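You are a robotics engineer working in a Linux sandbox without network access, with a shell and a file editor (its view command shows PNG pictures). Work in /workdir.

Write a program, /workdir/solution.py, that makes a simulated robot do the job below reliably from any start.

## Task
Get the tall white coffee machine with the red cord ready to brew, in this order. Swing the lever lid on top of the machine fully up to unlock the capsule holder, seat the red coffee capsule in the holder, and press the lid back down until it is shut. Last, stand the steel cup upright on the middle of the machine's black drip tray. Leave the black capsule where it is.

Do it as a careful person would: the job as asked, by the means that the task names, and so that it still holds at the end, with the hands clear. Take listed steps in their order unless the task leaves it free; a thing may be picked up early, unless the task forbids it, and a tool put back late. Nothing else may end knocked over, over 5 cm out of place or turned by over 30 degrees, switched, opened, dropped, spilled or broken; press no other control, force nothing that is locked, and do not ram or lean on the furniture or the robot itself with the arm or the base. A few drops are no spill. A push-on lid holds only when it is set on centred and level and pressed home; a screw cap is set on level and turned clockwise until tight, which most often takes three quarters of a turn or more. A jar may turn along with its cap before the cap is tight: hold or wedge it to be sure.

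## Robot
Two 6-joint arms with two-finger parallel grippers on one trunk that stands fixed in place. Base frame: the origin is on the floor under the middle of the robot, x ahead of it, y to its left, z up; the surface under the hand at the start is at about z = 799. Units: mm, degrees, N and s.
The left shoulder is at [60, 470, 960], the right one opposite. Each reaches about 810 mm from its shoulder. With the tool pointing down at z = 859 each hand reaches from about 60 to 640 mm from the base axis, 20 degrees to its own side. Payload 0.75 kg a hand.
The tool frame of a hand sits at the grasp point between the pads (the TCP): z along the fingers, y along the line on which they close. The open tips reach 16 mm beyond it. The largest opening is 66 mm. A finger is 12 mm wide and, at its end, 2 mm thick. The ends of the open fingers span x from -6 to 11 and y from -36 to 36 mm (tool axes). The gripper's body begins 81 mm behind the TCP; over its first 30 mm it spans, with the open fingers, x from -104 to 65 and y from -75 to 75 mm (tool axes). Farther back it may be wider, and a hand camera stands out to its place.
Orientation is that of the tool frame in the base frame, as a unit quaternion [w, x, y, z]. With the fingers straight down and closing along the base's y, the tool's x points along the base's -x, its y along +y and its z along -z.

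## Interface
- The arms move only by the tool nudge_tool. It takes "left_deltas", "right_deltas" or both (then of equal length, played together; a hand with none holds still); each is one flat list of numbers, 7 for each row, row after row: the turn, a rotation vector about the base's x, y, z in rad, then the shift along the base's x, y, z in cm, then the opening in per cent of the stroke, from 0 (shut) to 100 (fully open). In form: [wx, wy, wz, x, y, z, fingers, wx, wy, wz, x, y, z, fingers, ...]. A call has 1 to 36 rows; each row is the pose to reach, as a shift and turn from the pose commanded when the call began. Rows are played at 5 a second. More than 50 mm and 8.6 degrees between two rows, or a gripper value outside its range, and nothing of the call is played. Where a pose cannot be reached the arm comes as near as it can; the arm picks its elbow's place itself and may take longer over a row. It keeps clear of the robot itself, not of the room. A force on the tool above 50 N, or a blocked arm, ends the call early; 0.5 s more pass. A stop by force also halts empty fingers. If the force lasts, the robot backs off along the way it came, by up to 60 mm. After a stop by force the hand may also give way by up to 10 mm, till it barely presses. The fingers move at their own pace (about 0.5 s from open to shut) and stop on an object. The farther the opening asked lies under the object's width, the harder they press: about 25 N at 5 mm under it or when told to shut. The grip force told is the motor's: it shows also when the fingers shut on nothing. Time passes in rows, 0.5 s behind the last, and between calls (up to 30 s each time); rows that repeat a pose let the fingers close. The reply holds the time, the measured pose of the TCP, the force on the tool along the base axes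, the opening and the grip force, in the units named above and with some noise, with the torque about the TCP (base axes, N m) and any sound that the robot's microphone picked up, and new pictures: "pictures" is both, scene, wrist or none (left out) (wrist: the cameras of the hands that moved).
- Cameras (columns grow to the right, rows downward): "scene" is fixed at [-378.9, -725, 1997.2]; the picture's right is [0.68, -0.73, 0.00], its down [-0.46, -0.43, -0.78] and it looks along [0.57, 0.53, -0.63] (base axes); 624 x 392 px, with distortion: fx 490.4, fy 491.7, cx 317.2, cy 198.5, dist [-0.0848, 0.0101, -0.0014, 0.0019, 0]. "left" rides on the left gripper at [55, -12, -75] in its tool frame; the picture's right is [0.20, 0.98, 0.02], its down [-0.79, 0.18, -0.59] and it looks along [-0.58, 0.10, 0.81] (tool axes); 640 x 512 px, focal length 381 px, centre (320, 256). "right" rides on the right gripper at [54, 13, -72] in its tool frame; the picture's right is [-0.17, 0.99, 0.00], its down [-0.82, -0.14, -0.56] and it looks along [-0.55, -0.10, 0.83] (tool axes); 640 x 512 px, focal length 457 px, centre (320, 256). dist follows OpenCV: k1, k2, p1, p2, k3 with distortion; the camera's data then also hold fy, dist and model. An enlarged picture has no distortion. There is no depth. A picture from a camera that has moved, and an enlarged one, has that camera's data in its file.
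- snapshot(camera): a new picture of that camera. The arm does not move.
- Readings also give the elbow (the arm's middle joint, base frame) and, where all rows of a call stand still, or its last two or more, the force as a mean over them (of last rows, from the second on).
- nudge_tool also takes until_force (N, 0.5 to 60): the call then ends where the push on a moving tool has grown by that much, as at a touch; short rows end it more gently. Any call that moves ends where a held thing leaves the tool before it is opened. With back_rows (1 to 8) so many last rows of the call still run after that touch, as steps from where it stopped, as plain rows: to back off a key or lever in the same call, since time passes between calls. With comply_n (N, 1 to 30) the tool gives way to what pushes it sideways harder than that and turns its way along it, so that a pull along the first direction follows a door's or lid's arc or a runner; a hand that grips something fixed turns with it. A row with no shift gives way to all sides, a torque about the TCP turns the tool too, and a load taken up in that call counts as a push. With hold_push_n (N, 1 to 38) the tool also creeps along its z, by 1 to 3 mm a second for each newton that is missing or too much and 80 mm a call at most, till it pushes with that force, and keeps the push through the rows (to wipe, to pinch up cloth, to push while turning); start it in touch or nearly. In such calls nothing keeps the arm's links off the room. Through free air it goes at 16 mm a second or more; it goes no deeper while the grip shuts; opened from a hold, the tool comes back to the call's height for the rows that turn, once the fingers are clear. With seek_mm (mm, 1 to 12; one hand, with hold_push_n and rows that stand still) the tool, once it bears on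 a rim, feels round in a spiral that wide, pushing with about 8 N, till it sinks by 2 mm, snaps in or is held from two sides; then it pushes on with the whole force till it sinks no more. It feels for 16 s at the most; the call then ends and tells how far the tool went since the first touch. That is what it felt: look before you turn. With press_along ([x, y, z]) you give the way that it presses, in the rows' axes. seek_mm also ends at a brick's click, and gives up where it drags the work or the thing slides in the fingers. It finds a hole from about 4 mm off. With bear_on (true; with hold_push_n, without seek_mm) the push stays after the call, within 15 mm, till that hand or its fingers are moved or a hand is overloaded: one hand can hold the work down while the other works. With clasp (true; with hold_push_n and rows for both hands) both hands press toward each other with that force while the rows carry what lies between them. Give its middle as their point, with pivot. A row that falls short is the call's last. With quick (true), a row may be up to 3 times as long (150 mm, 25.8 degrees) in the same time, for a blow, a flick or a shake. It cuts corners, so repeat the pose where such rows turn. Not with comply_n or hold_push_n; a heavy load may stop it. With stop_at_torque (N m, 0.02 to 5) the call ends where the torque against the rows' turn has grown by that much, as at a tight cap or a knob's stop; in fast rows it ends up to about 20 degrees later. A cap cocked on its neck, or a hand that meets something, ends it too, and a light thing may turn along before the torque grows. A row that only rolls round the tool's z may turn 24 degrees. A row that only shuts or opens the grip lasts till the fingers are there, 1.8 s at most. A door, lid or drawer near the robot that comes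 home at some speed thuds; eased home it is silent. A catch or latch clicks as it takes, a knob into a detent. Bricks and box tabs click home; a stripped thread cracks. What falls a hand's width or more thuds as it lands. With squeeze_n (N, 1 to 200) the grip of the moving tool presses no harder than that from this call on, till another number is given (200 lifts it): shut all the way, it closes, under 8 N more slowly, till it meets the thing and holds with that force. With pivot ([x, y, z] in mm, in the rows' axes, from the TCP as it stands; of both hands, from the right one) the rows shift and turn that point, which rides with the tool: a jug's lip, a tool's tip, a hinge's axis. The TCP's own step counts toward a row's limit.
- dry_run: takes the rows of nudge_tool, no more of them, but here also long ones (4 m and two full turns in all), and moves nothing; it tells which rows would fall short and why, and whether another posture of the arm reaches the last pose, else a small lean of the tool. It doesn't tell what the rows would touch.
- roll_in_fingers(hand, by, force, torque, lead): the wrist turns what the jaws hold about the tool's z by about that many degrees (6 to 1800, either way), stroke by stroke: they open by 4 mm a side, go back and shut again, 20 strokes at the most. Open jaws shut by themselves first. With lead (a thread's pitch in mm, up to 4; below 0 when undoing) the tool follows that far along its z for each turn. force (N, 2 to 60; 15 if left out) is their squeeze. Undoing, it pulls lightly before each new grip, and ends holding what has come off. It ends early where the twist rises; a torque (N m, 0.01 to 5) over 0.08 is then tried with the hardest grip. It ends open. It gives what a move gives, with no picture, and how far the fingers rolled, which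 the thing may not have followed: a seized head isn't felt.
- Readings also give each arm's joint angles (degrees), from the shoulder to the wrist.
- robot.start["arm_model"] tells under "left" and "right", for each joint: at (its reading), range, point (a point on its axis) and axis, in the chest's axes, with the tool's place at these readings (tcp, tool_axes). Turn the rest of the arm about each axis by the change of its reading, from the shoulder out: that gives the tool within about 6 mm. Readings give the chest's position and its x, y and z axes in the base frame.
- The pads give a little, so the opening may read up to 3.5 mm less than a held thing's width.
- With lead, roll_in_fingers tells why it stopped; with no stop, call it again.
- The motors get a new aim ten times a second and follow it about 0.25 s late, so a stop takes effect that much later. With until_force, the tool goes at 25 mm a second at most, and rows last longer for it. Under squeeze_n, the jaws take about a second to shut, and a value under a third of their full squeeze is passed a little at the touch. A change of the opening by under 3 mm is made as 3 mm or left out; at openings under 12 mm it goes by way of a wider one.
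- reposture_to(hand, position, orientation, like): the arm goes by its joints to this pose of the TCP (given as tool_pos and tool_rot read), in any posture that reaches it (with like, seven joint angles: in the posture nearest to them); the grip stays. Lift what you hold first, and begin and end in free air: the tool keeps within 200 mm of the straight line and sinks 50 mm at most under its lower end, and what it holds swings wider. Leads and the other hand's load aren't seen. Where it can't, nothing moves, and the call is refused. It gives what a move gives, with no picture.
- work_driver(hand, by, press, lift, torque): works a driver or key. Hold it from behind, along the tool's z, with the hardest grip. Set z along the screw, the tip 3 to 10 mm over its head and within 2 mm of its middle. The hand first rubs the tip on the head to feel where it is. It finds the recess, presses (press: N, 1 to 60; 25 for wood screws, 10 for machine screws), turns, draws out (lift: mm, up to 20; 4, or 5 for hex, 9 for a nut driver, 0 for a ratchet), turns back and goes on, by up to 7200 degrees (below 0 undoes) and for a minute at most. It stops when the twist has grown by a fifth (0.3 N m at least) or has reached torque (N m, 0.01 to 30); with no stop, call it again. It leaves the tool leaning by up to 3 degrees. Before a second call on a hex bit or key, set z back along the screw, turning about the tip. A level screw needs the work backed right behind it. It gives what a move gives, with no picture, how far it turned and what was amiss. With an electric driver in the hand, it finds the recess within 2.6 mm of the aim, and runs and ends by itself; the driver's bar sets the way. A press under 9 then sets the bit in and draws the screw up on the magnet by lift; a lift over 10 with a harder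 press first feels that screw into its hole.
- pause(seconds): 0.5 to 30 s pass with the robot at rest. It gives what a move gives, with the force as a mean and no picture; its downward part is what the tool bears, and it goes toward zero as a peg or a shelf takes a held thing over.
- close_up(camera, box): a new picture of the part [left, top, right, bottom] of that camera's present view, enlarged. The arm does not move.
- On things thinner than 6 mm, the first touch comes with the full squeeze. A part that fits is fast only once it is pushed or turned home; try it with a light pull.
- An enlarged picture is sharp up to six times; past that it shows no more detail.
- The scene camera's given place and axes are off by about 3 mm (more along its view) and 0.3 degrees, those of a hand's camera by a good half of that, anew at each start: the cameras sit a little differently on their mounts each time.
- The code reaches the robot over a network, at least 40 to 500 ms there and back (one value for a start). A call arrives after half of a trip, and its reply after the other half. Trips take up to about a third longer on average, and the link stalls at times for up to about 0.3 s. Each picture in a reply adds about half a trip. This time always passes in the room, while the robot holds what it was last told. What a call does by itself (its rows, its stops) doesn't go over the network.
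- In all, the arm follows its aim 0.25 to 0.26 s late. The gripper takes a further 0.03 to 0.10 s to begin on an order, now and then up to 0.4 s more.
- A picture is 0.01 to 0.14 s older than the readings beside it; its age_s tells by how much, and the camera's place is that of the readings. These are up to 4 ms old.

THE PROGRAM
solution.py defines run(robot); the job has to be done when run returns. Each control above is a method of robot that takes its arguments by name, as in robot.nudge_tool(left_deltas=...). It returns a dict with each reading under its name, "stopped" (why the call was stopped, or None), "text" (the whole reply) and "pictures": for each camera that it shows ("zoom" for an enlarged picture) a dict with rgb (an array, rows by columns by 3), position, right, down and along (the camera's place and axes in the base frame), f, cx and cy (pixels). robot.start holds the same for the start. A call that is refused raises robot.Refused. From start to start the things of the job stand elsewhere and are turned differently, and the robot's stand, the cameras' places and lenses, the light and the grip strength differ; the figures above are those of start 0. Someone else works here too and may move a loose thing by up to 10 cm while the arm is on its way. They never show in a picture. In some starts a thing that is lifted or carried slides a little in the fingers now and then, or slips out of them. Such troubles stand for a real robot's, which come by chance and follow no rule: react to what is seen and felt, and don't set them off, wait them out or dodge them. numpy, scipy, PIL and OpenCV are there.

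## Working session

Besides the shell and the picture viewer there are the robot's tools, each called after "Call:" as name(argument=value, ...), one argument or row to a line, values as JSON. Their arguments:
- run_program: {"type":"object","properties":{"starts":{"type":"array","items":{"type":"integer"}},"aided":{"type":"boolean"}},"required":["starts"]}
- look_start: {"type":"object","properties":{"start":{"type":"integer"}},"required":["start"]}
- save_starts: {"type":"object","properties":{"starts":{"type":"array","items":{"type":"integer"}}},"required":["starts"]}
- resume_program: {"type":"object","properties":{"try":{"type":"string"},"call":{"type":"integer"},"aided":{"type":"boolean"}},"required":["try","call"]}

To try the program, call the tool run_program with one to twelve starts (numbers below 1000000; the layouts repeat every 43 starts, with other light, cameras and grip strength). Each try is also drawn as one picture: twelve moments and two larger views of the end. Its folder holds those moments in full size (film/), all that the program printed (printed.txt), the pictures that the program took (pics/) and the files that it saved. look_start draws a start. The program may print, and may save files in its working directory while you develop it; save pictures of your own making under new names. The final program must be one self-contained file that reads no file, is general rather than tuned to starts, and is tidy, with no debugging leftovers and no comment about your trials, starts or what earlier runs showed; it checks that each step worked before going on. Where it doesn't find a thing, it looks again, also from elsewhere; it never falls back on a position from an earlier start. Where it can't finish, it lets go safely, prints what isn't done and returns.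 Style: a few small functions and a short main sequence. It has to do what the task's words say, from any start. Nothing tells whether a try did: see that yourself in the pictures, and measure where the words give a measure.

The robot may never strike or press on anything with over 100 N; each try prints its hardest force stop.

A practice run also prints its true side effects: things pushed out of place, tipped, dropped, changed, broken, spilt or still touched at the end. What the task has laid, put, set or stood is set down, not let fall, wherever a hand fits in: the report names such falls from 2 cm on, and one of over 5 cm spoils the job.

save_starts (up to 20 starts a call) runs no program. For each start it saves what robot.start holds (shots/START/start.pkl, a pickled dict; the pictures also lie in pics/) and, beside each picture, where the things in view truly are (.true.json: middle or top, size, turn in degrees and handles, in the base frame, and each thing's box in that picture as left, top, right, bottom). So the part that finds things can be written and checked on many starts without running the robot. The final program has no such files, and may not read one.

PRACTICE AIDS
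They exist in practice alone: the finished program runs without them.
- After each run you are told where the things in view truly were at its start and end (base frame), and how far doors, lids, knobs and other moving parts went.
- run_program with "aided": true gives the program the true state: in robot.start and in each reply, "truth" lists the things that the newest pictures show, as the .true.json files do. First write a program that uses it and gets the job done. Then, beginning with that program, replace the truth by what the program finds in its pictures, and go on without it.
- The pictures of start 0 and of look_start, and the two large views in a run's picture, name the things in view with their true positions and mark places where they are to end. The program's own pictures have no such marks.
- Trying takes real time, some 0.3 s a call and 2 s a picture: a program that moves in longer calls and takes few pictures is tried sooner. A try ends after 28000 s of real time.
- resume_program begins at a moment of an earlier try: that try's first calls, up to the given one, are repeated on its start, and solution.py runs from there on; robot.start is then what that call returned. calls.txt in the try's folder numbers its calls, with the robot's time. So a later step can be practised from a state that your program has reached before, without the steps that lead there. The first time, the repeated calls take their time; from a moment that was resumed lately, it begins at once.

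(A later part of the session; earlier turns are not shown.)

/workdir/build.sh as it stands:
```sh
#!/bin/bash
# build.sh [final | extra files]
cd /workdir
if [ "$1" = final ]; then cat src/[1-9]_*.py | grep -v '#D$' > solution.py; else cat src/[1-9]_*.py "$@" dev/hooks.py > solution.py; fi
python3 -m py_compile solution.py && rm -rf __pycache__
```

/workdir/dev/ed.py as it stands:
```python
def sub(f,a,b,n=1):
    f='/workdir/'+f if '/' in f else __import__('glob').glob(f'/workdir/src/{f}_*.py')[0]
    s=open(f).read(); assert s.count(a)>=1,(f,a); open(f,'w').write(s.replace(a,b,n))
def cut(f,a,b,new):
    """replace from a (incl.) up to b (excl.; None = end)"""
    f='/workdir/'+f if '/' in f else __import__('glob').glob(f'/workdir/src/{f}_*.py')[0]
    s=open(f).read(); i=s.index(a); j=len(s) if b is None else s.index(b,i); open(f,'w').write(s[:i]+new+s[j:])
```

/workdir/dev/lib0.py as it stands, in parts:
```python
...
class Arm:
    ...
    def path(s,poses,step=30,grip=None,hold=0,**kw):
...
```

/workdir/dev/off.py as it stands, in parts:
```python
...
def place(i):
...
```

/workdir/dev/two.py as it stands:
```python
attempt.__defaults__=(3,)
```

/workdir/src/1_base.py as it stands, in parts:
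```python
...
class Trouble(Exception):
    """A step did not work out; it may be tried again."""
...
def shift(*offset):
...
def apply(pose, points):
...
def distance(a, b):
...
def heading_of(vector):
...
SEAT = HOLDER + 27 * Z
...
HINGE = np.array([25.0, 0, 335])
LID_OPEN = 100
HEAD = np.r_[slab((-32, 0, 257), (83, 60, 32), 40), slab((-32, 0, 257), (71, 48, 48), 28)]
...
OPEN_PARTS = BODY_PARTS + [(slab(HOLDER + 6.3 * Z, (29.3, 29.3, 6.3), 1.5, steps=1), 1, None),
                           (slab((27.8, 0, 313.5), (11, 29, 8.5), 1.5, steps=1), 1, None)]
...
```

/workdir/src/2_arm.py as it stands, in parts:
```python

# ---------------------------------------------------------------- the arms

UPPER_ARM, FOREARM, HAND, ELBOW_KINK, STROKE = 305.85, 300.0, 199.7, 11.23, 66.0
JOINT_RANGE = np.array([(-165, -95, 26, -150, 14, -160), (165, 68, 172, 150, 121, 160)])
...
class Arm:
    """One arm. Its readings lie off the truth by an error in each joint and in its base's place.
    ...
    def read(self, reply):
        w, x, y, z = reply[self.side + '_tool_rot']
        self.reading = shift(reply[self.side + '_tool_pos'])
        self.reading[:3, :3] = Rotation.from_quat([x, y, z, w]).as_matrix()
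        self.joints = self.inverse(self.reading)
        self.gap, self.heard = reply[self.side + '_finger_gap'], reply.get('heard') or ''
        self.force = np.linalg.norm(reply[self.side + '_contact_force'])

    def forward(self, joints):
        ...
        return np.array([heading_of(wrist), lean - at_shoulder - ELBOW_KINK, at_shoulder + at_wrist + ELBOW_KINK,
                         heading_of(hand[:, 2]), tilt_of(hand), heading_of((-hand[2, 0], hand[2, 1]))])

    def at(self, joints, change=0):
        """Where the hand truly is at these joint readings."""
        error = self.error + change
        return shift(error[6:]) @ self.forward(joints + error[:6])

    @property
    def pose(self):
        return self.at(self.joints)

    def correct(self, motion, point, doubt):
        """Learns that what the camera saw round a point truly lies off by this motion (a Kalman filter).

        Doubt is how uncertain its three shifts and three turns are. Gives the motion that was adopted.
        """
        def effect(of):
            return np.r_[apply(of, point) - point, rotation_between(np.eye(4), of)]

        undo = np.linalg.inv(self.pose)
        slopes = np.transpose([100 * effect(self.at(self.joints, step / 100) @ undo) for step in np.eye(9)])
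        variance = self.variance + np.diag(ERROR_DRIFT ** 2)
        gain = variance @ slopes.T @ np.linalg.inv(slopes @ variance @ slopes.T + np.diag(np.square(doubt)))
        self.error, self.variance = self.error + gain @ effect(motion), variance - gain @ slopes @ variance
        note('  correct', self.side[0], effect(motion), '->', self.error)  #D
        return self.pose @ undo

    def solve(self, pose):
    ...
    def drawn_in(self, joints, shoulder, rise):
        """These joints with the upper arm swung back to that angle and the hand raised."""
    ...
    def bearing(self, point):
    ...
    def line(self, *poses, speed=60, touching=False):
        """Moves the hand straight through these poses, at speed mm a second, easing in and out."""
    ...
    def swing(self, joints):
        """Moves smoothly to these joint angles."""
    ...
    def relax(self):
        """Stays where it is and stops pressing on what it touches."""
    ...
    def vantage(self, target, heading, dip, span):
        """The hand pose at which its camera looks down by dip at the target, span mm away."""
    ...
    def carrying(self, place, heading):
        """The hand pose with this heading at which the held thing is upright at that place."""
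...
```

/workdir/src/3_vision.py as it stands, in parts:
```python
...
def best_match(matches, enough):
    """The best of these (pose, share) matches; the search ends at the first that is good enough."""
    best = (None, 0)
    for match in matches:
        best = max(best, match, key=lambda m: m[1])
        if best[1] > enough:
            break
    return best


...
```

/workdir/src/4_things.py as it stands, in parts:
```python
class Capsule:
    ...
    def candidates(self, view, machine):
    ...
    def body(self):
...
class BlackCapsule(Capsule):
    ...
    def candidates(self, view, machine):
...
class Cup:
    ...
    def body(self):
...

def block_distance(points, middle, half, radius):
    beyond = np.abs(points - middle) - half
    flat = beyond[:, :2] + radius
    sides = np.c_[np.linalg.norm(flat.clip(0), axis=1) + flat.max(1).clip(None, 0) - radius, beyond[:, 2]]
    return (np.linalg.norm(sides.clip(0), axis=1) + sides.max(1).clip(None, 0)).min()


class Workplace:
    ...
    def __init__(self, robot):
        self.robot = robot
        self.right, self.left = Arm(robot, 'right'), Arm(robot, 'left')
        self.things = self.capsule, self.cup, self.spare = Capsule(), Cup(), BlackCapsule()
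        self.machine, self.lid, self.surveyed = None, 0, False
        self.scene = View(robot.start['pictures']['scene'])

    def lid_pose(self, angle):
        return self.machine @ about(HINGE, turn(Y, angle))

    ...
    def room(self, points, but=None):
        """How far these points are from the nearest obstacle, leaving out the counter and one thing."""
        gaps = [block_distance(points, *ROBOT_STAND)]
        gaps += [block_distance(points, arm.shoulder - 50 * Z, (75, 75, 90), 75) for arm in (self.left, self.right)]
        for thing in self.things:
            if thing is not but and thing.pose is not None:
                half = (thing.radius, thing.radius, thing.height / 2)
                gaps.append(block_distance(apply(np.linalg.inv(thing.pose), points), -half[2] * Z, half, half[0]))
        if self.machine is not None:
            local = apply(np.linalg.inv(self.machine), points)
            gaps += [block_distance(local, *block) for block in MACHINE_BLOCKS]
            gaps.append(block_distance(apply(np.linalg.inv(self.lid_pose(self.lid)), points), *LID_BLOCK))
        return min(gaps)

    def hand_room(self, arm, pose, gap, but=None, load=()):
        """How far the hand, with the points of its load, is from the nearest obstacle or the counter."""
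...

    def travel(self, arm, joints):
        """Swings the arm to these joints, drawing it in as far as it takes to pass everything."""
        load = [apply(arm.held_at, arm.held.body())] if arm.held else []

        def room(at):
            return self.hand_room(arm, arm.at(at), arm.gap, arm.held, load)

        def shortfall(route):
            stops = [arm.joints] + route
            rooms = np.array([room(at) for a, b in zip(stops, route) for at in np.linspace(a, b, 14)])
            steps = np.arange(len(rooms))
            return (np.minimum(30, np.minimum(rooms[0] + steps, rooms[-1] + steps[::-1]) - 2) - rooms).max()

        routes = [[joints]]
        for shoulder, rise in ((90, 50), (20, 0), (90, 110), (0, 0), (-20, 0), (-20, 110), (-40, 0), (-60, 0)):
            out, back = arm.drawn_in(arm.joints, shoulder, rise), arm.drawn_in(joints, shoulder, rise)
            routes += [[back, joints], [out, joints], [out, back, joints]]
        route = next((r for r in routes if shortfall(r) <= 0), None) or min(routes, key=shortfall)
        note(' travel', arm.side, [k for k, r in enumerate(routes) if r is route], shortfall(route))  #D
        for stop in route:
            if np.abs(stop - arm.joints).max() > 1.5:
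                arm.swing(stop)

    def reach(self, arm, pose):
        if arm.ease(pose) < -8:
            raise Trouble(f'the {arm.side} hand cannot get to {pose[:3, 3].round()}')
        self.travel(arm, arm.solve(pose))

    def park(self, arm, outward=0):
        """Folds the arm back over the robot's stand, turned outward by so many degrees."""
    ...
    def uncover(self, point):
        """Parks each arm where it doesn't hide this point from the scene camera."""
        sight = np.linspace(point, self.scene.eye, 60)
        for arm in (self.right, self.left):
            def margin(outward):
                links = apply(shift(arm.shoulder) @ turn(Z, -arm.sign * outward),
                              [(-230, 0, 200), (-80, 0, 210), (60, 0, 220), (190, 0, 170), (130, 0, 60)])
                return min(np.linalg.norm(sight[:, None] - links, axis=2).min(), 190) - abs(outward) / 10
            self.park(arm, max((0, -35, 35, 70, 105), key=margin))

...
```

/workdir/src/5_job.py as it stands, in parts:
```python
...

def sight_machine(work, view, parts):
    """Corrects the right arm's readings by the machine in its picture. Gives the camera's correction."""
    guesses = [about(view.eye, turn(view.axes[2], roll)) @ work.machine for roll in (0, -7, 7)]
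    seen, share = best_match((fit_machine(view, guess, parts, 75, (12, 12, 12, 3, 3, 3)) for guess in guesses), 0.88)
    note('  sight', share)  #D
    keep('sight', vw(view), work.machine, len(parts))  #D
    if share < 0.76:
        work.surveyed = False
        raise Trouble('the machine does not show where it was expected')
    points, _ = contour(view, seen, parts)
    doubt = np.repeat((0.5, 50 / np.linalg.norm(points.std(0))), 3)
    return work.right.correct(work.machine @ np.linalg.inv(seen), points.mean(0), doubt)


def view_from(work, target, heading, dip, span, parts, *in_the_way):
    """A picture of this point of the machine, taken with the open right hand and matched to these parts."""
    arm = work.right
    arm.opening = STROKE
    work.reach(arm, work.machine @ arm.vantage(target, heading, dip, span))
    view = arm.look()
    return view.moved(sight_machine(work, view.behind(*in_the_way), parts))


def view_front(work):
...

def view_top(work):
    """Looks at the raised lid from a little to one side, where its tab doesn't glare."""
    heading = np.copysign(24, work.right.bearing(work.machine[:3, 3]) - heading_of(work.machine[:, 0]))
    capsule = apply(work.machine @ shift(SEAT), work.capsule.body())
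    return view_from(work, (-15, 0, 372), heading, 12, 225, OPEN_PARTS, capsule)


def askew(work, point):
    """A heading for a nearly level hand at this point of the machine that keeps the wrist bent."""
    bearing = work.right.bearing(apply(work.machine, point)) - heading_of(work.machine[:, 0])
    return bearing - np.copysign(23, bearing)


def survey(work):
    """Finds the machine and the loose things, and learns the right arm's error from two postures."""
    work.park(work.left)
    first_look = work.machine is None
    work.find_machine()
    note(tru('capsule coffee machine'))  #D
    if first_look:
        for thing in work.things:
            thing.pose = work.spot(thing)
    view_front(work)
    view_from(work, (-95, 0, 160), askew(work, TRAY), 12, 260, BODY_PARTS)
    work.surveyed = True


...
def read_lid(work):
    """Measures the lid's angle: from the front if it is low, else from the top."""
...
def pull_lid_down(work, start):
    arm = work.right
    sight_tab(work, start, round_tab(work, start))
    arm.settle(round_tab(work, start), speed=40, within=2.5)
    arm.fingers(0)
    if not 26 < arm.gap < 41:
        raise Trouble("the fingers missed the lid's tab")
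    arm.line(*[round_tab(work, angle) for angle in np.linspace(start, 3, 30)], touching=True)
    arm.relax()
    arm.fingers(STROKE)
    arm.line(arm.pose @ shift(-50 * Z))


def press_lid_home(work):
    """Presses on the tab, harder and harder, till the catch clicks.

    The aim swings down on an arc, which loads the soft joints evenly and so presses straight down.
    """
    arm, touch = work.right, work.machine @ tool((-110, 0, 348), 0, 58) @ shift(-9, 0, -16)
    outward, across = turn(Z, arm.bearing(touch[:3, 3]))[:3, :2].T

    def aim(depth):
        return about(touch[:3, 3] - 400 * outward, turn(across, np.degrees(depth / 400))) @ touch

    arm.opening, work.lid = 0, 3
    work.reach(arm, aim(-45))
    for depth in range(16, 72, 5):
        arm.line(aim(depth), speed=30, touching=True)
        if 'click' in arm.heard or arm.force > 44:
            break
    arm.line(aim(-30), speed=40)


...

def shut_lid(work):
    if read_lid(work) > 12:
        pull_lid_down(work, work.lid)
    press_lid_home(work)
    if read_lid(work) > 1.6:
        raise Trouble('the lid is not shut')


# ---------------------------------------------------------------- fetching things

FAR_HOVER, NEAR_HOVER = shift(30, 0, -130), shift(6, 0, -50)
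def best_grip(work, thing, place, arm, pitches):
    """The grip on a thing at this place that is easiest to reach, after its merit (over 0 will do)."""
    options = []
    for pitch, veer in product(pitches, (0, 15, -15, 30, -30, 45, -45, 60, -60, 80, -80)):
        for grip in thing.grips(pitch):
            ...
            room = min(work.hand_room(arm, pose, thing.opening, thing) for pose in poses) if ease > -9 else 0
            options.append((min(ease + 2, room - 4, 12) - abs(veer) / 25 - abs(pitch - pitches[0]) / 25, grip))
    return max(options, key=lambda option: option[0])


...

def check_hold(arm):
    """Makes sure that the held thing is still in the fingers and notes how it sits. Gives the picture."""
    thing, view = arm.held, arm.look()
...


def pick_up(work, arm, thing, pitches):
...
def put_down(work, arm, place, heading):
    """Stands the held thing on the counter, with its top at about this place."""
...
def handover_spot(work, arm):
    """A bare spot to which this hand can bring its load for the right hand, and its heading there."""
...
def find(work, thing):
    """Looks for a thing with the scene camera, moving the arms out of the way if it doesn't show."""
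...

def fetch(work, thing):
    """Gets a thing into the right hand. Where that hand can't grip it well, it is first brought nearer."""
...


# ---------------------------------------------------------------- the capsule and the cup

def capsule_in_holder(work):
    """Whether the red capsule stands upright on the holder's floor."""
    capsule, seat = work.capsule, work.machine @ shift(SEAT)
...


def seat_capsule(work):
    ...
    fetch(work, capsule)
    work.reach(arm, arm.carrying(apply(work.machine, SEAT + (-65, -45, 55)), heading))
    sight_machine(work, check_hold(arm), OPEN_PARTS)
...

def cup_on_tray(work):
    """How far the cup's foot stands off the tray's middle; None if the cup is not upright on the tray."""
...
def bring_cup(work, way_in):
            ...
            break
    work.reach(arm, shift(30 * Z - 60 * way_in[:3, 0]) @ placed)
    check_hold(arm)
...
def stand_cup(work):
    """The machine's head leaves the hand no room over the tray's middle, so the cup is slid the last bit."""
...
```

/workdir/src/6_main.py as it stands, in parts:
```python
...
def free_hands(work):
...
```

View /workdir/dev/m1.png

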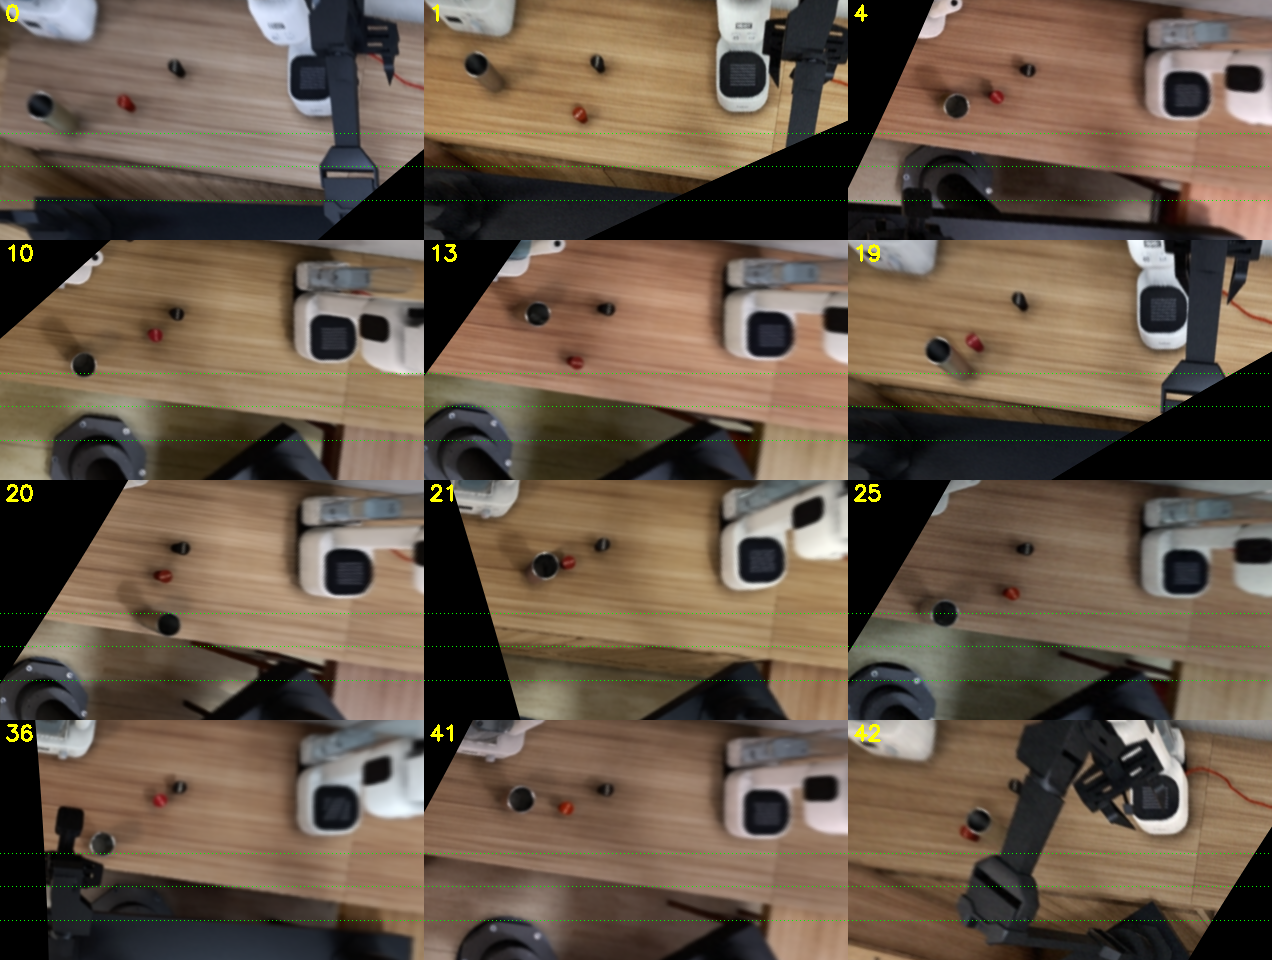

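```bash
cd /workdir && cat > /tmp/p.py <<'E'
import sys; sys.path.insert(0,'/workdir/dev')
from ed import *
cut('4','    def travel(','    def reach(','''    def shortfall(self, arm, route):
        """By how much a route of joint angles comes too near to things, or takes a load off the counter."""
        load = [apply(arm.held_at, arm.held.body())] if arm.held else []
        poses = np.array([arm.at(at) for a, b in zip(route, route[1:]) for at in np.linspace(a, b, 14)])
        rooms = np.array([self.hand_room(arm, pose, arm.gap, arm.held, load) for pose in poses])
        steps = np.arange(len(rooms))
        lack = (np.minimum(30, np.minimum(rooms[0] + steps, rooms[-1] + steps[::-1]) - 2) - rooms).max()
        if arm.held:
            depths = apply(np.linalg.inv(self.machine), poses[:, :3, 3])[:, 0]
            lack = max(lack, (min(depths[0], depths[-1], -230) - depths.min()) / 10 - 1)
        return lack

    def travel(self, arm, joints):
        """Swings the arm to these joints, raising it and drawing it in as far as it takes to pass everything."""
        routes = []
        for out, back in sorted(product(range(len(DETOURS)), repeat=2), key=sum):
            stops = [arm.drawn_in(end, *DETOURS[k]) for end, k in ((arm.joints, out), (joints, back)) if k]
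            routes.append([arm.joints, *stops, joints])
        route, merit = best_match(((route, -self.shortfall(arm, route)) for route in routes), 0)
        note(' travel', arm.side, [k for k, r in zip(sorted(product(range(len(DETOURS)), repeat=2), key=sum), routes) if r is route], -merit)  #D
        for stop in route[1:]:
            if np.abs(stop - arm.joints).max() > 1.5:
                arm.swing(stop)

''')
sub('4','''

def block_distance''','''# Ways round obstacles, shortest first: (the upper arm's angle at most, rise of the hand).
DETOURS = [(90, 0), (90, 30), (90, 65), (20, 0), (90, 110), (0, 0), (-20, 0), (-20, 110), (-40, 0), (-60, 0)]


def block_distance''')
sub('3','best = (None, 0)','best = (None, -np.inf)')
sub('3','''The best of these (pose, share) matches; the search ends at the first that is good enough.''','''The best of these (candidate, merit) pairs; the search ends at the first that is good enough.''')
sub('5','(-110, 0, 348), 0, 58','(-114, 0, 348), 0, 58')
cut('5',"    for depth in range(16, 72, 5):","    arm.line(aim(-30)","""    for depth in range(14, 60, 4):
        arm.line(aim(depth), speed=30, touching=True)
        if 'click' in arm.heard:
            break
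""")
sub('2',"""        self.force = np.linalg.norm(reply[self.side + '_contact_force'])
""","")
cut('5','def shut_lid','\n\n# ------','''def shut_lid(work):
    if read_lid(work) > 12:
        pull_lid_down(work, work.lid)
        read_lid(work)
    if LID_SHUT < work.lid <= 12:
        press_lid_home(work)
        read_lid(work)
    if work.lid > LID_SHUT:
        raise Trouble('the lid is not shut')
''')
sub('1','LID_OPEN = 100','LID_SHUT, LID_OPEN = 1.2, 100')
sub('5',"    arm.opening, work.lid = 0, 3\n","    arm.opening = 0\n")
sub('5',"    arm.relax()\n    arm.fingers(STROKE)","    work.lid = 3\n    arm.relax()\n    arm.fingers(STROKE)")
E
python3 /tmp/p.py && ./build.sh dev/two.py && cat > dev/kin2.py <<'E'
from off import *
import off,time
G=off.__dict__
LOG=[]
def note(*a):
    if a[0]==' travel' and (W.left if a[1]=='left' else W.right).held: LOG.append(f'{a[2][0]}{a[3]:.0f}'.replace(' ',''))
    elif a[0]==' travel' and a[3]>0: LOG.append(f'!{a[2][0]}{a[3]:.0f}'.replace(' ',''))
    if a[0]=='PICK': LOG.append(f'{a[1][0]}:{a[2][-3:]} m{a[3]:.0f} v{a[4]:.0f} p{a[5]:.0f}')
G['note']=note; G['keep']=lambda *a:None; G['tru']=lambda *a:''
def follow(s,path,touching=False):
    s.joints=s.goal=path[-1]; s.gap=s.opening if s.opening else (5 if s.held is W.cup else 36)
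    m=min(min((j-JOINT_RANGE[0]).min(),(JOINT_RANGE[1]-j).min()) for j in path)
    if m<-3: LOG.append(f'EASE{m:.0f}')
Arm.follow=follow
def fingers(s,o,q=0): s.opening=o; s.gap=o or 36
Arm.fingers=fingers; Arm.lower=lambda s,p,d: s.line(p)
G['inspect']=lambda *a:0; G['check_hold']=lambda a:None; G['sight_machine']=lambda *a:np.eye(4)
def view_from(work,target,heading,dip,span,*a):
    work.right.opening=66; work.reach(work.right,work.machine@work.right.vantage(target,heading,dip,span))
G['view_from']=view_from
def cih(w): view_from(w,SEAT,0,35,180); return True
G['capsule_in_holder']=cih
def cot(w): view_from(w,(-95,0,165),0,36,250); return np.zeros(3)
G['cup_on_tray']=cot
import json
for i in map(int,sys.argv[1:]) if sys.argv[1:] else range(43):
    W=place(i); LOG.clear(); t=time.time()
    c=W.spare.candidates(W.scene,W.machine); c=[p for p in c if distance(p,W.machine@shift(-5,430,27))<60]
    W.spare.pose=c[0] if c else W.machine@shift(-5,430,27)
    try:
        W.park(W.left); W.lid=100; view_top(W)
        if W.capsule.pose is not None: seat_capsule(W)
        view_top(W); W.lid=0; view_front(W); stand_cup(W); free_hands(W)
    except Trouble as e: LOG.append(str(e))
    print(i,' '.join(LOG),f'{time.time()-t:.0f}s')
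E
cd dev; python3 kin2.py
```

```text
0 l:ule m12 v0 p72 (0,0)-2 r:ule m12 v0 p58 (2,7)0 l:cup m11 v15 p65 (0,2)-2 r:cup m11 v30 p45 (4,1)-2 7s
1 r:ule m11 v0 p58 (0,2)-2 l:cup m12 v0 p65 (0,0)-2 r:cup m11 v30 p45 (1,1)-2 3s
2 l:ule m12 v0 p72 (0,0)-1 r:ule m11 v0 p58 (4,2)-2 l:cup m12 v0 p65 (0,0)-2 r:cup m11 v30 p45 (1,1)-2 4s
3 l:ule m12 v0 p72 (0,0)-2 r:ule m11 v0 p58 (0,7)4 l:cup m12 v0 p65 (0,0)-2 r:cup m11 v15 p45 (3,1)2 9s
4 l:ule m12 v0 p72 (0,0)-1 r:ule m11 v0 p58 (4,2)-2 l:cup m12 v-0 p65 (0,0)-2 r:cup m11 v15 p45 (0,1)-2 4s
5 l:ule m12 v0 p72 (0,0)-2 r:ule m11 v0 p58 (4,2)-2 l:cup m12 v0 p65 (0,2)-2 r:cup m11 v30 p45 (1,1)-0 4s
6 l:ule m12 v0 p72 (0,0)-2 r:ule m11 v15 p58 (4,2)-2 l:cup m12 v0 p65 (0,2)-2 r:cup m11 v30 p45 (0,2)-0 4s
7 l:ule m12 v0 p72 (0,0)-2 r:ule m12 v0 p58 (4,2)-2 l:cup m12 v0 p65 (0,0)-2 r:cup m11 v30 p45 (1,1)-2 4s
8 l:ule m12 v0 p72 (0,0)-2 r:ule m12 v0 p58 (4,2)-2 l:cup m12 v0 p65 (0,0)-2 r:cup m11 v30 p45 (1,1)-1 4s
9 l:ule m12 v0 p72 (0,0)-2 r:ule m11 v30 p58 (0,7)-1 l:cup m11 v30 p65 (0,0)-2 r:cup m11 v30 p45 (1,1)-1 4s
10 r:ule m11 v0 p58 (0,7)-2 r:cup m12 v0 p45 (5,6)3 5s
11 l:ule m12 v0 p72 (0,0)-2 r:ule m11 v0 p58 (4,2)-2 l:cup m12 v0 p65 (0,0)-2 r:cup m11 v30 p45 (0,2)-0 4s
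12 l:ule m12 v0 p72 (0,0)-2 r:ule m12 v0 p58 (0,7)4 l:cup m12 v-0 p65 (0,0)-2 r:cup m11 v30 p45 (1,1)-0 6s
13 r:ule m10 v30 p58 (0,6)-2 r:cup m11 v15 p45 (5,6)0 5s
14 r:ule m12 v0 p58 (0,2)-2 l:cup m12 v0 p65 (0,0)-2 r:cup m11 v30 p45 (0,2)-0 3s
15 l:ule m10 v30 p72 (0,0)-2 r:ule m11 v0 p58 (4,2)-2 l:cup m12 v0 p65 (0,0)-2 r:cup m11 v30 p45 (2,1)-1 4s
16 r:ule m7 v0 p58 (0,2)-2 l:cup m11 v15 p65 (0,0)-2 r:cup m11 v30 p45 (1,1)-2 3s
17 l:ule m12 v0 p72 (0,0)-2 r:ule m11 v15 p58 (0,2)-2 l:cup m12 v0 p65 (0,0)-2 r:cup m11 v30 p45 (1,1)-2 4s
18 l:ule m12 v0 p72 (0,0)-2 r:ule m11 v0 p58 (0,7)2 l:cup m12 v0 p65 (0,0)-2 r:cup m11 v30 p45 (0,2)-1 6s
19 l:ule m-9 v-80 p72 (0,0)-2 r:ule m11 v15 p58 (4,2)-2 l:cup m12 v0 p65 (0,0)-2 r:cup m11 v30 p45 (1,1)-2 4s
20 r:ule m11 v15 p58 (0,7)-2 r:cup m11 v30 p45 (2,6)-1 3s
21 r:ule m11 v0 p58 (3,2)-2 r:cup m12 v0 p45 (6,6)3 4s
22 r:ule m11 v-0 p58 (3,2)-2 r:cup m11 v15 p45 (3,6)-0 3s
23 l:ule m11 v30 p72 (0,0)-2 r:ule m11 v15 p58 (4,2)-2 l:cup m12 v0 p65 (0,2)-2 r:cup m11 v30 p45 (1,1)-2 4s
24 l:ule m11 v15 p72 (0,0)-2 r:ule m11 v15 p58 (4,2)2 l:cup m11 v15 p65 (0,0)-2 r:cup m11 v30 p45 (1,1)-2 6s
25 r:ule m11 v30 p58 (0,6)-1 r:cup m11 v15 p45 (3,6)-0 3s
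26 l:ule m11 v15 p72 (0,0)-2 r:ule m11 v15 p58 (4,2)-2 l:cup m12 v0 p65 (0,0)-2 r:cup m11 v30 p45 (1,1)-1 4s
27 l:ule m12 v0 p72 (0,0)-2 r:ule m11 v15 p58 (1,6)1 l:cup m11 v15 p65 (0,1)-2 r:cup m11 v30 p45 (2,1)-2 6s
28 l:ule m12 v0 p72 (0,0)-2 r:ule m11 v15 p58 (2,7)0 l:cup m12 v0 p65 (1,1)-1 r:cup m11 v30 p45 (1,1)-2 6s
29 l:ule m12 v0 p72 (0,0)-2 r:ule m11 v0 p58 (0,7)3 l:cup m12 v0 p65 (0,0)-2 r:cup m11 v15 p45 (0,1)1 8s
30 l:ule m12 v0 p72 (0,0)-2 r:ule m12 v0 p58 (4,2)-2 l:cup m11 v15 p65 (0,0)-2 r:cup m11 v30 p45 (1,1)-1 4s
31 r:ule m10 v30 p58 (0,7)-2 r:cup m11 v15 p45 (5,6)0 5s
32 l:ule m12 v0 p72 (0,0)-2 r:ule m11 v0 p58 (1,7)-2 l:cup m12 v0 p65 (2,0)-2 r:cup m11 v30 p45 (2,1)-2 4s
33 l:ule m11 v30 p72 (0,0)-2 r:ule m12 v0 p58 (2,6)1 l:cup m12 v-0 p65 (2,0)-2 r:cup m11 v30 p45 (1,1)-0 6s
34 l:ule m9 v60 p45 (0,0)-2 r:ule m11 v15 p58 (4,2)-2 l:cup m11 v15 p65 (0,0)-2 r:cup m11 v30 p45 (2,1)-1 4s
35 l:ule m12 v0 p72 (0,0)-2 r:ule m11 v15 p58 (1,7)-2 l:cup m12 v0 p65 (0,0)-2 r:cup m11 v30 p45 (1,1)-1 4s
36 l:ule m12 v0 p72 (0,0)-1 r:ule m11 v0 p58 (4,2)-2 l:cup m11 v15 p65 (0,0)-2 r:cup m11 v30 p45 (1,1)-2 4s
37 r:ule m10 v-45 p58 (5,2)-2 r:cup m11 v15 p45 (5,6)2 5s
38 l:ule m12 v0 p72 (0,0)-2 r:ule m12 v0 p58 (4,2)-2 l:cup m12 v0 p65 (2,0)-2 r:cup m11 v30 p45 (1,1)-2 4s
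39 r:ule m11 v15 p58 (0,7)-2 r:cup m10 v-15 p45 (6,6)2 5s
40 l:ule m12 v0 p72 (0,0)-2 r:ule m11 v0 p58 (4,2)-2 l:cup m12 v0 p65 (0,0)-2 r:cup m11 v30 p45 (1,1)-0 4s
41 r:ule m9 v-0 p58 (3,1)-2 r:cup m-13 v0 p45 EASE-15 EASE-15 EASE-15 EASE-15 EASE-15 EASE-15 EASE-15 EASE-15 (3,8)9 EASE-14 4s
42 r:ule m-8 v-45 p58 (4,7)-1 r:cup m11 v30 p45 (5,0)3 6s
```

```bash
cd /workdir && cat > /tmp/p.py <<'E'
import sys; sys.path.insert(0,'/workdir/dev')
from ed import *
sub('5','''

# ---------------------------------------------------------------- the capsule and the cup
''','''

def carry_to_machine(work, pose):
    """Carries the right hand's load low over the counter to the machine's front, and only there up to pose."""
    arm = work.right
    place = apply(work.machine, (-210, 150, arm.held.height + 28))
    veer = heading_of(pose[:, 2]) - arm.bearing(pose[:3, 3])
    stops = [arm.carrying(place, arm.bearing(place) + np.copysign(more, veer) + veer) for more in (0, 10, 20, 30)]
    stop, ease = best_match(((stop, arm.ease(stop)) for stop in stops), 2)
    note('VIA', ease, arm.solve(stop))  #D
    if ease > 0:
        work.reach(arm, stop)
    work.reach(arm, pose)


# ---------------------------------------------------------------- the capsule and the cup
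''')
sub('5',"    work.reach(arm, arm.carrying(apply(work.machine, SEAT + (-65","    carry_to_machine(work, arm.carrying(apply(work.machine, SEAT + (-65")
sub('5',"    work.reach(arm, shift(30 * Z - 60","    carry_to_machine(work, shift(30 * Z - 60")
sub('dev/kin2.py',"    if a[0]=='PICK'","    if a[0]=='VIA': LOG.append(f'via{a[1]:.0f}')\n    if a[0]=='PICK'")
E
python3 /tmp/p.py && ./build.sh dev/two.py && cd dev && python3 kin2.py | sed 's/l:ule m12 v0 p72 (0,0)-[12] //; s/l:cup m1[12] v[-0-9]* p65 (0,0)-2 //'
```

```text
0 r:ule m12 v0 p58 via14 (0,1)-2 (4,7)0 l:cup m11 v15 p65 (0,2)-2 r:cup m11 v30 p45 via22 (2,1)-1 (1,1)-2 6s
1 r:ule m11 v0 p58 via9 (0,0)-2 (4,6)-3 r:cup m11 v30 p45 via21 (1,2)-1 (1,1)-3 4s
2 r:ule m11 v0 p58 via5 (0,0)-2 (2,6)-2 r:cup m11 v30 p45 via21 (1,2)-1 (1,1)-2 4s
3 r:ule m11 v0 p58 via4 (0,0)-2 (2,7)4 r:cup m11 v15 p45 via6 (0,2)-2 (2,0)-3 6s
4 r:ule m11 v0 p58 via2 (0,0)-2 (0,6)2 r:cup m11 v15 p45 via7 (0,2)-2 (1,1)-2 6s
5 r:ule m11 v0 p58 via5 (0,0)-2 (0,6)2 l:cup m12 v0 p65 (0,2)-2 r:cup m11 v30 p45 via20 (1,2)-1 (1,1)-2 6s
6 r:ule m11 v15 p58 via5 (0,1)-2 (2,6)-1 l:cup m12 v0 p65 (0,2)-2 r:cup m11 v30 p45 via20 (1,2)-0 (0,2)-0 4s
7 r:ule m12 v0 p58 via3 (0,0)-2 (4,7)0 r:cup m11 v30 p45 via21 (1,2)-1 (1,1)-3 6s
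8 r:ule m12 v0 p58 via5 (0,0)-1 (4,7)0 r:cup m11 v30 p45 via20 (1,2)-1 (1,1)-3 6s
9 r:ule m11 v30 p58 via6 (0,2)-2 (2,6)-1 r:cup m11 v30 p45 via19 (2,1)-1 (1,1)-3 4s
10 r:ule m11 v0 p58 via6 (0,0)-2 (1,6)-3 r:cup m12 v0 p45 via10 (0,1)-2 (2,0)-2 3s
11 r:ule m11 v0 p58 via5 (0,0)-1 (2,6)-1 r:cup m11 v30 p45 via21 (1,2)-1 (0,2)-0 4s
12 r:ule m12 v0 p58 via8 (0,0)-0 (2,7)4 r:cup m11 v30 p45 via20 (1,2)-2 (1,1)-0 6s
13 r:ule m10 v30 p58 via8 (0,0)-2 (1,6)-2 r:cup m11 v15 p45 via10 (0,0)-2 (1,1)-3 2s
14 r:ule m12 v0 p58 via3 (0,0)-2 (2,6)-1 r:cup m11 v30 p45 via21 (1,2)-1 (0,2)-0 4s
15 l:ule m10 v30 p72 (0,0)-2 r:ule m11 v0 p58 via6 (0,0)-1 (4,6)-3 r:cup m11 v30 p45 via22 (1,2)-0 (1,1)-1 5s
16 r:ule m7 v0 p58 via6 (0,0)-2 (4,6)-3 r:cup m11 v30 p45 via22 (1,2)-0 (1,1)-2 4s
17 r:ule m11 v15 p58 via3 (0,1)-2 (1,8)2 r:cup m11 v30 p45 via23 (2,1)-1 (1,1)-3 6s
18 r:ule m11 v0 p58 via5 (0,0)-2 (4,7)2 r:cup m11 v30 p45 via19 (1,2)-1 (0,2)-1 6s
19 l:ule m-9 v-80 p72 (0,0)-2 r:ule m11 v15 p58 via5 (0,1)-2 (4,6)-0 r:cup m11 v30 p45 via23 (1,2)-0 (1,1)-3 5s
20 r:ule m11 v15 p58 via5 (0,0)-2 (1,6)-2 r:cup m11 v30 p45 via10 (0,0)-1 (1,1)-1 2s
21 r:ule m11 v0 p58 via6 (0,1)-2 (4,6)-3 r:cup m12 v0 p45 via24 (3,0)-2 (0,7)-2 4s
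22 r:ule m11 v-0 p58 via8 (1,0)-0 (1,6)-1 r:cup m11 v15 p45 via22 (0,0)-2 (2,0)-2 2s
23 l:ule m11 v30 p72 (0,0)-2 r:ule m11 v15 p58 via4 (0,1)-2 (2,6)-2 l:cup m12 v0 p65 (0,2)-2 r:cup m11 v30 p45 via21 (1,2)-0 (1,1)-3 4s
24 l:ule m11 v15 p72 (0,0)-2 r:ule m11 v15 p58 via2 (0,1)-2 (0,6)2 r:cup m11 v30 p45 via20 (1,2)-0 (1,1)-3 6s
25 r:ule m11 v30 p58 via6 (0,0)-2 (1,6)-1 r:cup m11 v15 p45 via23 (0,0)-2 (2,0)-3 2s
26 l:ule m11 v15 p72 (0,0)-2 r:ule m11 v15 p58 via3 (0,1)-2 (0,6)2 r:cup m11 v30 p45 via21 (1,2)-1 (1,1)-1 6s
27 r:ule m11 v15 p58 via3 (0,1)-2 (0,6)1 l:cup m11 v15 p65 (0,1)-2 r:cup m11 v30 p45 via20 (2,1)-1 (1,1)-2 6s
28 r:ule m11 v15 p58 via7 (0,1)-2 (4,7)0 l:cup m12 v0 p65 (1,1)-1 r:cup m11 v30 p45 via22 (1,2)-0 (1,1)-3 6s
29 r:ule m11 v0 p58 via4 (0,0)-2 (4,7)3 r:cup m11 v15 p45 via7 (0,2)-2 (2,0)-3 6s
30 r:ule m12 v0 p58 via5 (0,0)-1 (2,7)3 r:cup m11 v30 p45 via20 (1,2)-1 (1,1)-2 6s
31 r:ule m10 v30 p58 via4 (0,0)-2 (1,6)-0 r:cup m11 v15 p45 via9 (0,1)-2 (2,0)-2 2s
32 r:ule m11 v0 p58 via7 (0,0)-1 (2,6)-2 l:cup m12 v0 p65 (2,0)-2 r:cup m11 v30 p45 via22 (1,2)-0 (1,1)-2 4s
33 l:ule m11 v30 p72 (0,0)-2 r:ule m12 v0 p58 via9 (0,1)-2 (1,6)1 l:cup m12 v-0 p65 (2,0)-2 r:cup m11 v30 p45 via21 (1,2)-0 (1,1)-3 6s
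34 l:ule m9 v60 p45 (0,0)-2 r:ule m11 v15 p58 via6 (0,1)-2 (4,7)0 r:cup m11 v30 p45 via21 (2,1)-1 (1,1)-1 6s
35 r:ule m11 v15 p58 via6 (0,1)-2 (4,6)-0 r:cup m11 v30 p45 via22 (2,1)-1 (1,1)-3 5s
36 r:ule m11 v0 p58 via6 (0,0)-2 (4,6)-3 r:cup m11 v30 p45 via21 (1,2)-1 (1,1)-3 5s
37 r:ule m10 v-45 p58 via8 (2,0)-2 (2,6)-3 r:cup m11 v15 p45 via24 (0,0)-2 (0,6)-2 3s
38 r:ule m12 v0 p58 via5 (0,0)-1 (2,6)-2 l:cup m12 v0 p65 (2,0)-2 r:cup m11 v30 p45 via21 (1,2)-1 (1,1)-3 4s
39 r:ule m11 v15 p58 via8 (0,0)-2 (2,6)-1 r:cup m10 v-15 p45 via24 (3,0)-2 (0,6)-2 3s
40 r:ule m11 v0 p58 via4 (0,0)-2 (2,6)-2 r:cup m11 v30 p45 via22 (1,2)-0 (1,1)-1 4s
41 r:ule m9 v-0 p58 via6 (0,2)-2 (1,6)-1 r:cup m-13 v0 p45 EASE-15 EASE-15 EASE-15 EASE-15 EASE-15 EASE-15 EASE-15 EASE-15 via18 (0,1)-1 EASE-14 (2,3)1 4s
42 r:ule m-8 v-45 p58 via7 (4,2)-1 (4,6)-3 r:cup m11 v30 p45 via9 (0,0)-2 (2,0)-1 4s
```

```bash
cd /workdir && cat > /tmp/p.py <<'E'
import sys; sys.path.insert(0,'/workdir/dev')
from ed import *
cut('5','def fetch(','\n\n# ---------------------------------------------------------------- the capsule and','''def best_arm(work, thing):
    """The arm that can grip a thing best, and the merit of its grip."""
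    merits = [(arm, best_grip(work, thing, thing.pose[:3, 3], arm, thing.pitches)[0]) for arm in work.arms]
    return max(merits, key=lambda pair: pair[1])


def ferry(work, thing):
    """Moves a thing to a bare spot that suits the right hand."""
    arm, _ = best_arm(work, thing)
    if arm is work.left:
        work.park(work.right)
    pick_up(work, arm, thing, thing.pitches)
    put_down(work, arm, *handover_spot(work, arm))
    work.park(work.left)


def fetch(work, thing):
    """Gets a thing into the right hand. Where that hand can't grip it well, it is first moved or given room."""
    if thing.pose is None:
        find(work, thing)
    beside_cup = thing is not work.cup and work.cup.pose is not None and distance(thing.pose, work.cup.pose) < 160
    if beside_cup and best_arm(work, thing)[1] < 0:
        ferry(work, work.cup)
    direct, _ = best_grip(work, thing, thing.pose[:3, 3], work.right, thing.pitches[-1:])
    if direct < min(4, best_arm(work, thing)[1] - 1):
        ferry(work, thing)
    pick_up(work, work.right, thing, thing.pitches[-1:])


def carry_to_machine(work, pose):
    """Carries the right hand's load low over the counter to the machine's front, and only there up to pose."""
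    arm = work.right
    place = apply(work.machine, (-205, 140, arm.held.height + 28))
    stops = [arm.carrying(place, arm.bearing(place) + work.slant * veer) for veer in (20, 30, 40, 50)]
    stop, ease = best_match(((stop, arm.ease(stop)) for stop in stops), 4)
    note('VIA', ease, arm.solve(stop))  #D
    if ease > 0 and work.hand_room(arm, stop, arm.gap, arm.held, arm.load) > 15:
        work.reach(arm, stop)
        arm.line(shift((pose - stop)[2, 3] * Z) @ stop, pose, speed=110)
    else:
        work.reach(arm, pose)
''')
cut('5','def view_top','def survey','''def view_top(work):
    """Looks at the raised lid from a little to one side, where its tab doesn't glare."""
    capsule = apply(work.machine @ shift(SEAT), work.capsule.body())
    return view_from(work, (-15, 0, 372), -24 * work.slant, 12, 225, OPEN_PARTS, capsule)


def askew(work, point):
    """A heading for a nearly level hand at this point of the machine that keeps the wrist bent."""
    return work.right.bearing(apply(work.machine, point)) - heading_of(work.machine[:, 0]) + 23 * work.slant


''')
sub('5','abs(veer) / 25 - abs(pitch - pitches[0]) / 25, grip))','awkward / 25, grip))')
sub('5',"            options.append((min(ease + 2, room - 4, 12)","            awkward = abs(veer - 7 * work.slant) + abs(pitch - pitches[0])\n            options.append((min(ease + 2, room - 4, 12)")
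sub('4',"        self.right, self.left = Arm","        self.arms = self.right, self.left = Arm")
sub('4',"for arm in (self.left, self.right)]","for arm in self.arms]")
sub('4',"for arm in (self.right, self.left):","for arm in self.arms:")
sub('4',"    def lid_pose(",'''    @property
    def slant(self):
        """1 or -1: which way the right hand has to veer from its arm to face the machine."""
        return np.copysign(1, heading_of(self.machine[:, 0]) - self.right.bearing(self.machine[:3, 3]))

    def lid_pose(''')
sub('4',"        load = [apply(arm.held_at, arm.held.body())] if arm.held else []\n","")
sub('4',"arm.gap, arm.held, load)","arm.gap, arm.held, arm.load)")
sub('2',"    def correct(",'''    @property
    def load(self):
        return [apply(self.held_at, self.held.body())] if self.held else []

    def correct(''')
sub('dev/kin2.py',"    if m<-3:","""    if s.held and len(path)>12:
        r=min(W.hand_room(s,s.at(j),s.gap,s.held,s.load) for j in path)
        if r<14: LOG.append(f'ROOM{r:.0f}')
    if m<-3:""")
E
python3 /tmp/p.py && ./build.sh dev/two.py && cd dev && python3 kin2.py | sed 's/l:ule m12 v-*0 p72 (0,0)-[12] //; s/l:cup m1[12] v[-0-9]* p65 (0,0)-2 //; s/ p[0-9]*//g'
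```

```text
0 r:ule m12 v0 via12 (0,1)-2 l:cup m12 v-15 (0,2)-2 r:cup m11 v-30 via11 (0,0)-2 4s
1 r:ule m11 v0 via5 (0,0)-2 r:cup m11 v-30 via10 (0,0)-2 3s
2 l:ule m11 v0 (0,0)-1 r:ule m11 v0 via7 (0,0)-1 r:cup m11 v-30 via10 (0,0)-2 4s
3 l:ule m11 v0 (0,0)-2 r:ule m11 v0 via8 (0,0)-2 r:cup m12 v-15 via10 (0,0)-2 4s
4 l:ule m11 v0 (0,0)-1 r:ule m11 v0 via7 (0,0)-2 r:cup m12 v-15 via9 (0,0)-2 4s
5 l:ule m11 v0 (0,0)-2 r:ule m11 v0 via7 (0,0)-1 l:cup m12 v0 (0,2)-2 r:cup m11 v-30 via9 (0,0)-2 4s
6 l:ule m11 v0 (0,0)-2 r:ule m11 v-15 via6 (0,0)-2 l:cup m12 v0 (0,2)-2 r:cup m11 v-30 via9 (0,0)-2 4s
7 r:ule m12 v0 via7 (0,0)-1 r:cup m11 v-30 via10 (0,0)-2 4s
8 r:ule m12 v0 via7 (0,0)-0 r:cup m11 v-30 via10 (0,0)-2 4s
9 r:ule m11 v-30 via6 (0,0)-2 r:cup m11 v-30 via9 (0,0)-2 4s
10 r:ule m11 v0 via5 (0,0)-2 r:cup m12 v0 via15 (0,1)-2 2s
11 r:ule m12 v-15 via6 (0,0)-2 r:cup m11 v-30 via10 (0,0)-2 4s
12 r:ule m12 v0 via7 (0,0)-0 r:cup m11 v-30 via10 (0,0)-2 4s
13 r:ule m10 v30 via11 (0,0)-2 r:cup m11 v15 via15 (0,1)-2 2s
14 r:ule m12 v0 via7 (0,0)-2 r:cup m11 v-30 via10 (0,0)-2 3s
15 l:ule m10 v30 (0,0)-2 r:ule m11 v0 via6 (0,0)-1 r:cup m11 v-30 via10 (0,0)-2 4s
16 r:ule m7 v0 via6 (0,0)-2 r:cup m11 v-30 via10 (0,0)-2 3s
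17 l:ule m11 v0 (0,0)-2 r:ule m11 v-15 via5 (0,0)-2 r:cup m11 v-30 via11 (0,0)-2 4s
18 l:ule m11 v0 (0,0)-2 r:ule m11 v0 via9 (0,0)-1 r:cup m11 v-30 via9 (0,0)-2 4s
19 l:cup m12 v0 (1,1)-1 l:ule m11 v-0 (0,0)-1 r:ule m11 v0 via6 (2,4)-2 r:cup m11 v-30 via11 (0,0)-2 5s
20 r:ule m11 v15 via11 (0,0)-2 r:cup m11 v30 via4 (0,0)-1 2s
21 r:ule m11 v0 via11 (0,2)-2 r:cup m12 v15 via14 (0,1)-2 2s
22 r:ule m11 v-0 via11 (0,2)-2 r:cup m12 v15 via11 (0,0)-2 2s
23 l:ule m11 v-30 (0,0)-2 r:ule m12 v-15 via6 (0,0)-2 l:cup m12 v0 (0,2)-2 r:cup m11 v-30 via10 (0,0)-2 4s
24 l:ule m11 v-15 (0,0)-2 r:ule m11 v-15 via8 (0,0)-2 r:cup m11 v-30 via10 (0,0)-2 4s
25 r:ule m11 v30 via10 (0,0)-2 r:cup m12 v15 via13 (0,0)-2 2s
26 l:ule m12 v-15 (0,0)-2 r:ule m12 v-15 via7 (0,0)-2 r:cup m11 v-30 via10 (0,0)-2 4s
27 l:ule m11 v0 (0,0)-2 r:ule m11 v-15 via9 (0,0)-2 l:cup m12 v-15 (0,1)-2 r:cup m11 v-30 via10 (0,0)-2 4s
28 l:ule m11 v0 (0,0)-2 r:ule m11 v-15 via10 (0,0)-1 l:cup m12 v0 (1,1)-1 r:cup m11 v-30 via11 (0,0)-2 4s
29 l:ule m11 v0 (0,0)-2 r:ule m11 v0 via9 (0,0)-2 r:cup m12 v-15 via10 (0,0)-2 4s
30 r:ule m12 v0 via8 (0,0)-0 r:cup m11 v-30 via10 (0,0)-2 4s
31 r:ule m10 v30 via5 (0,0)-2 r:cup m12 v15 via14 (0,1)-2 2s
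32 l:ule m11 v0 (0,0)-2 r:ule m11 v0 via9 (0,0)-0 l:cup m12 v0 (2,0)-2 r:cup m11 v-30 via11 (0,0)-2 4s
33 l:ule m11 v-30 (0,0)-2 r:ule m12 v-15 via10 (0,0)-1 l:cup m12 v-0 (2,0)-2 r:cup m11 v-30 via10 (0,0)-2 4s
34 l:ule m8 v60 (0,0)-2 r:ule m11 v-15 via7 (0,0)-2 r:cup m11 v-30 via10 (0,0)-2 4s
35 r:ule m12 v-15 via8 (0,0)-2 r:cup m11 v-30 via10 (0,0)-2 4s
36 l:ule m11 v0 (0,0)-1 r:ule m11 v0 via6 (0,0)-1 r:cup m11 v-30 via10 (0,0)-2 4s
37 r:ule m10 v-45 via4 (2,0)-2 r:cup m12 v15 via13 (0,0)-2 2s
38 r:ule m12 v0 via7 (0,0)-1 l:cup m12 v0 (2,0)-2 r:cup m11 v-30 via10 (0,0)-2 4s
39 r:ule m11 v15 via4 (0,0)-2 r:cup m11 v15 via14 (0,1)-2 2s
40 l:ule m11 v0 (0,0)-2 r:ule m11 v-15 via7 (0,0)-2 r:cup m11 v-30 via10 (0,0)-2 4s
41 r:ule m8 v-0 via10 (0,2)-2 r:cup m-13 v0 EASE-15 EASE-15 EASE-15 EASE-15 EASE-15 EASE-15 EASE-15 EASE-15 via12 (0,0)-1 EASE-14 1s
42 r:cup m12 v0 (0,2)-2 r:ule m11 v0 via10 (0,0)-2 r:cup m11 v30 via14 (0,0)-2 4s
```

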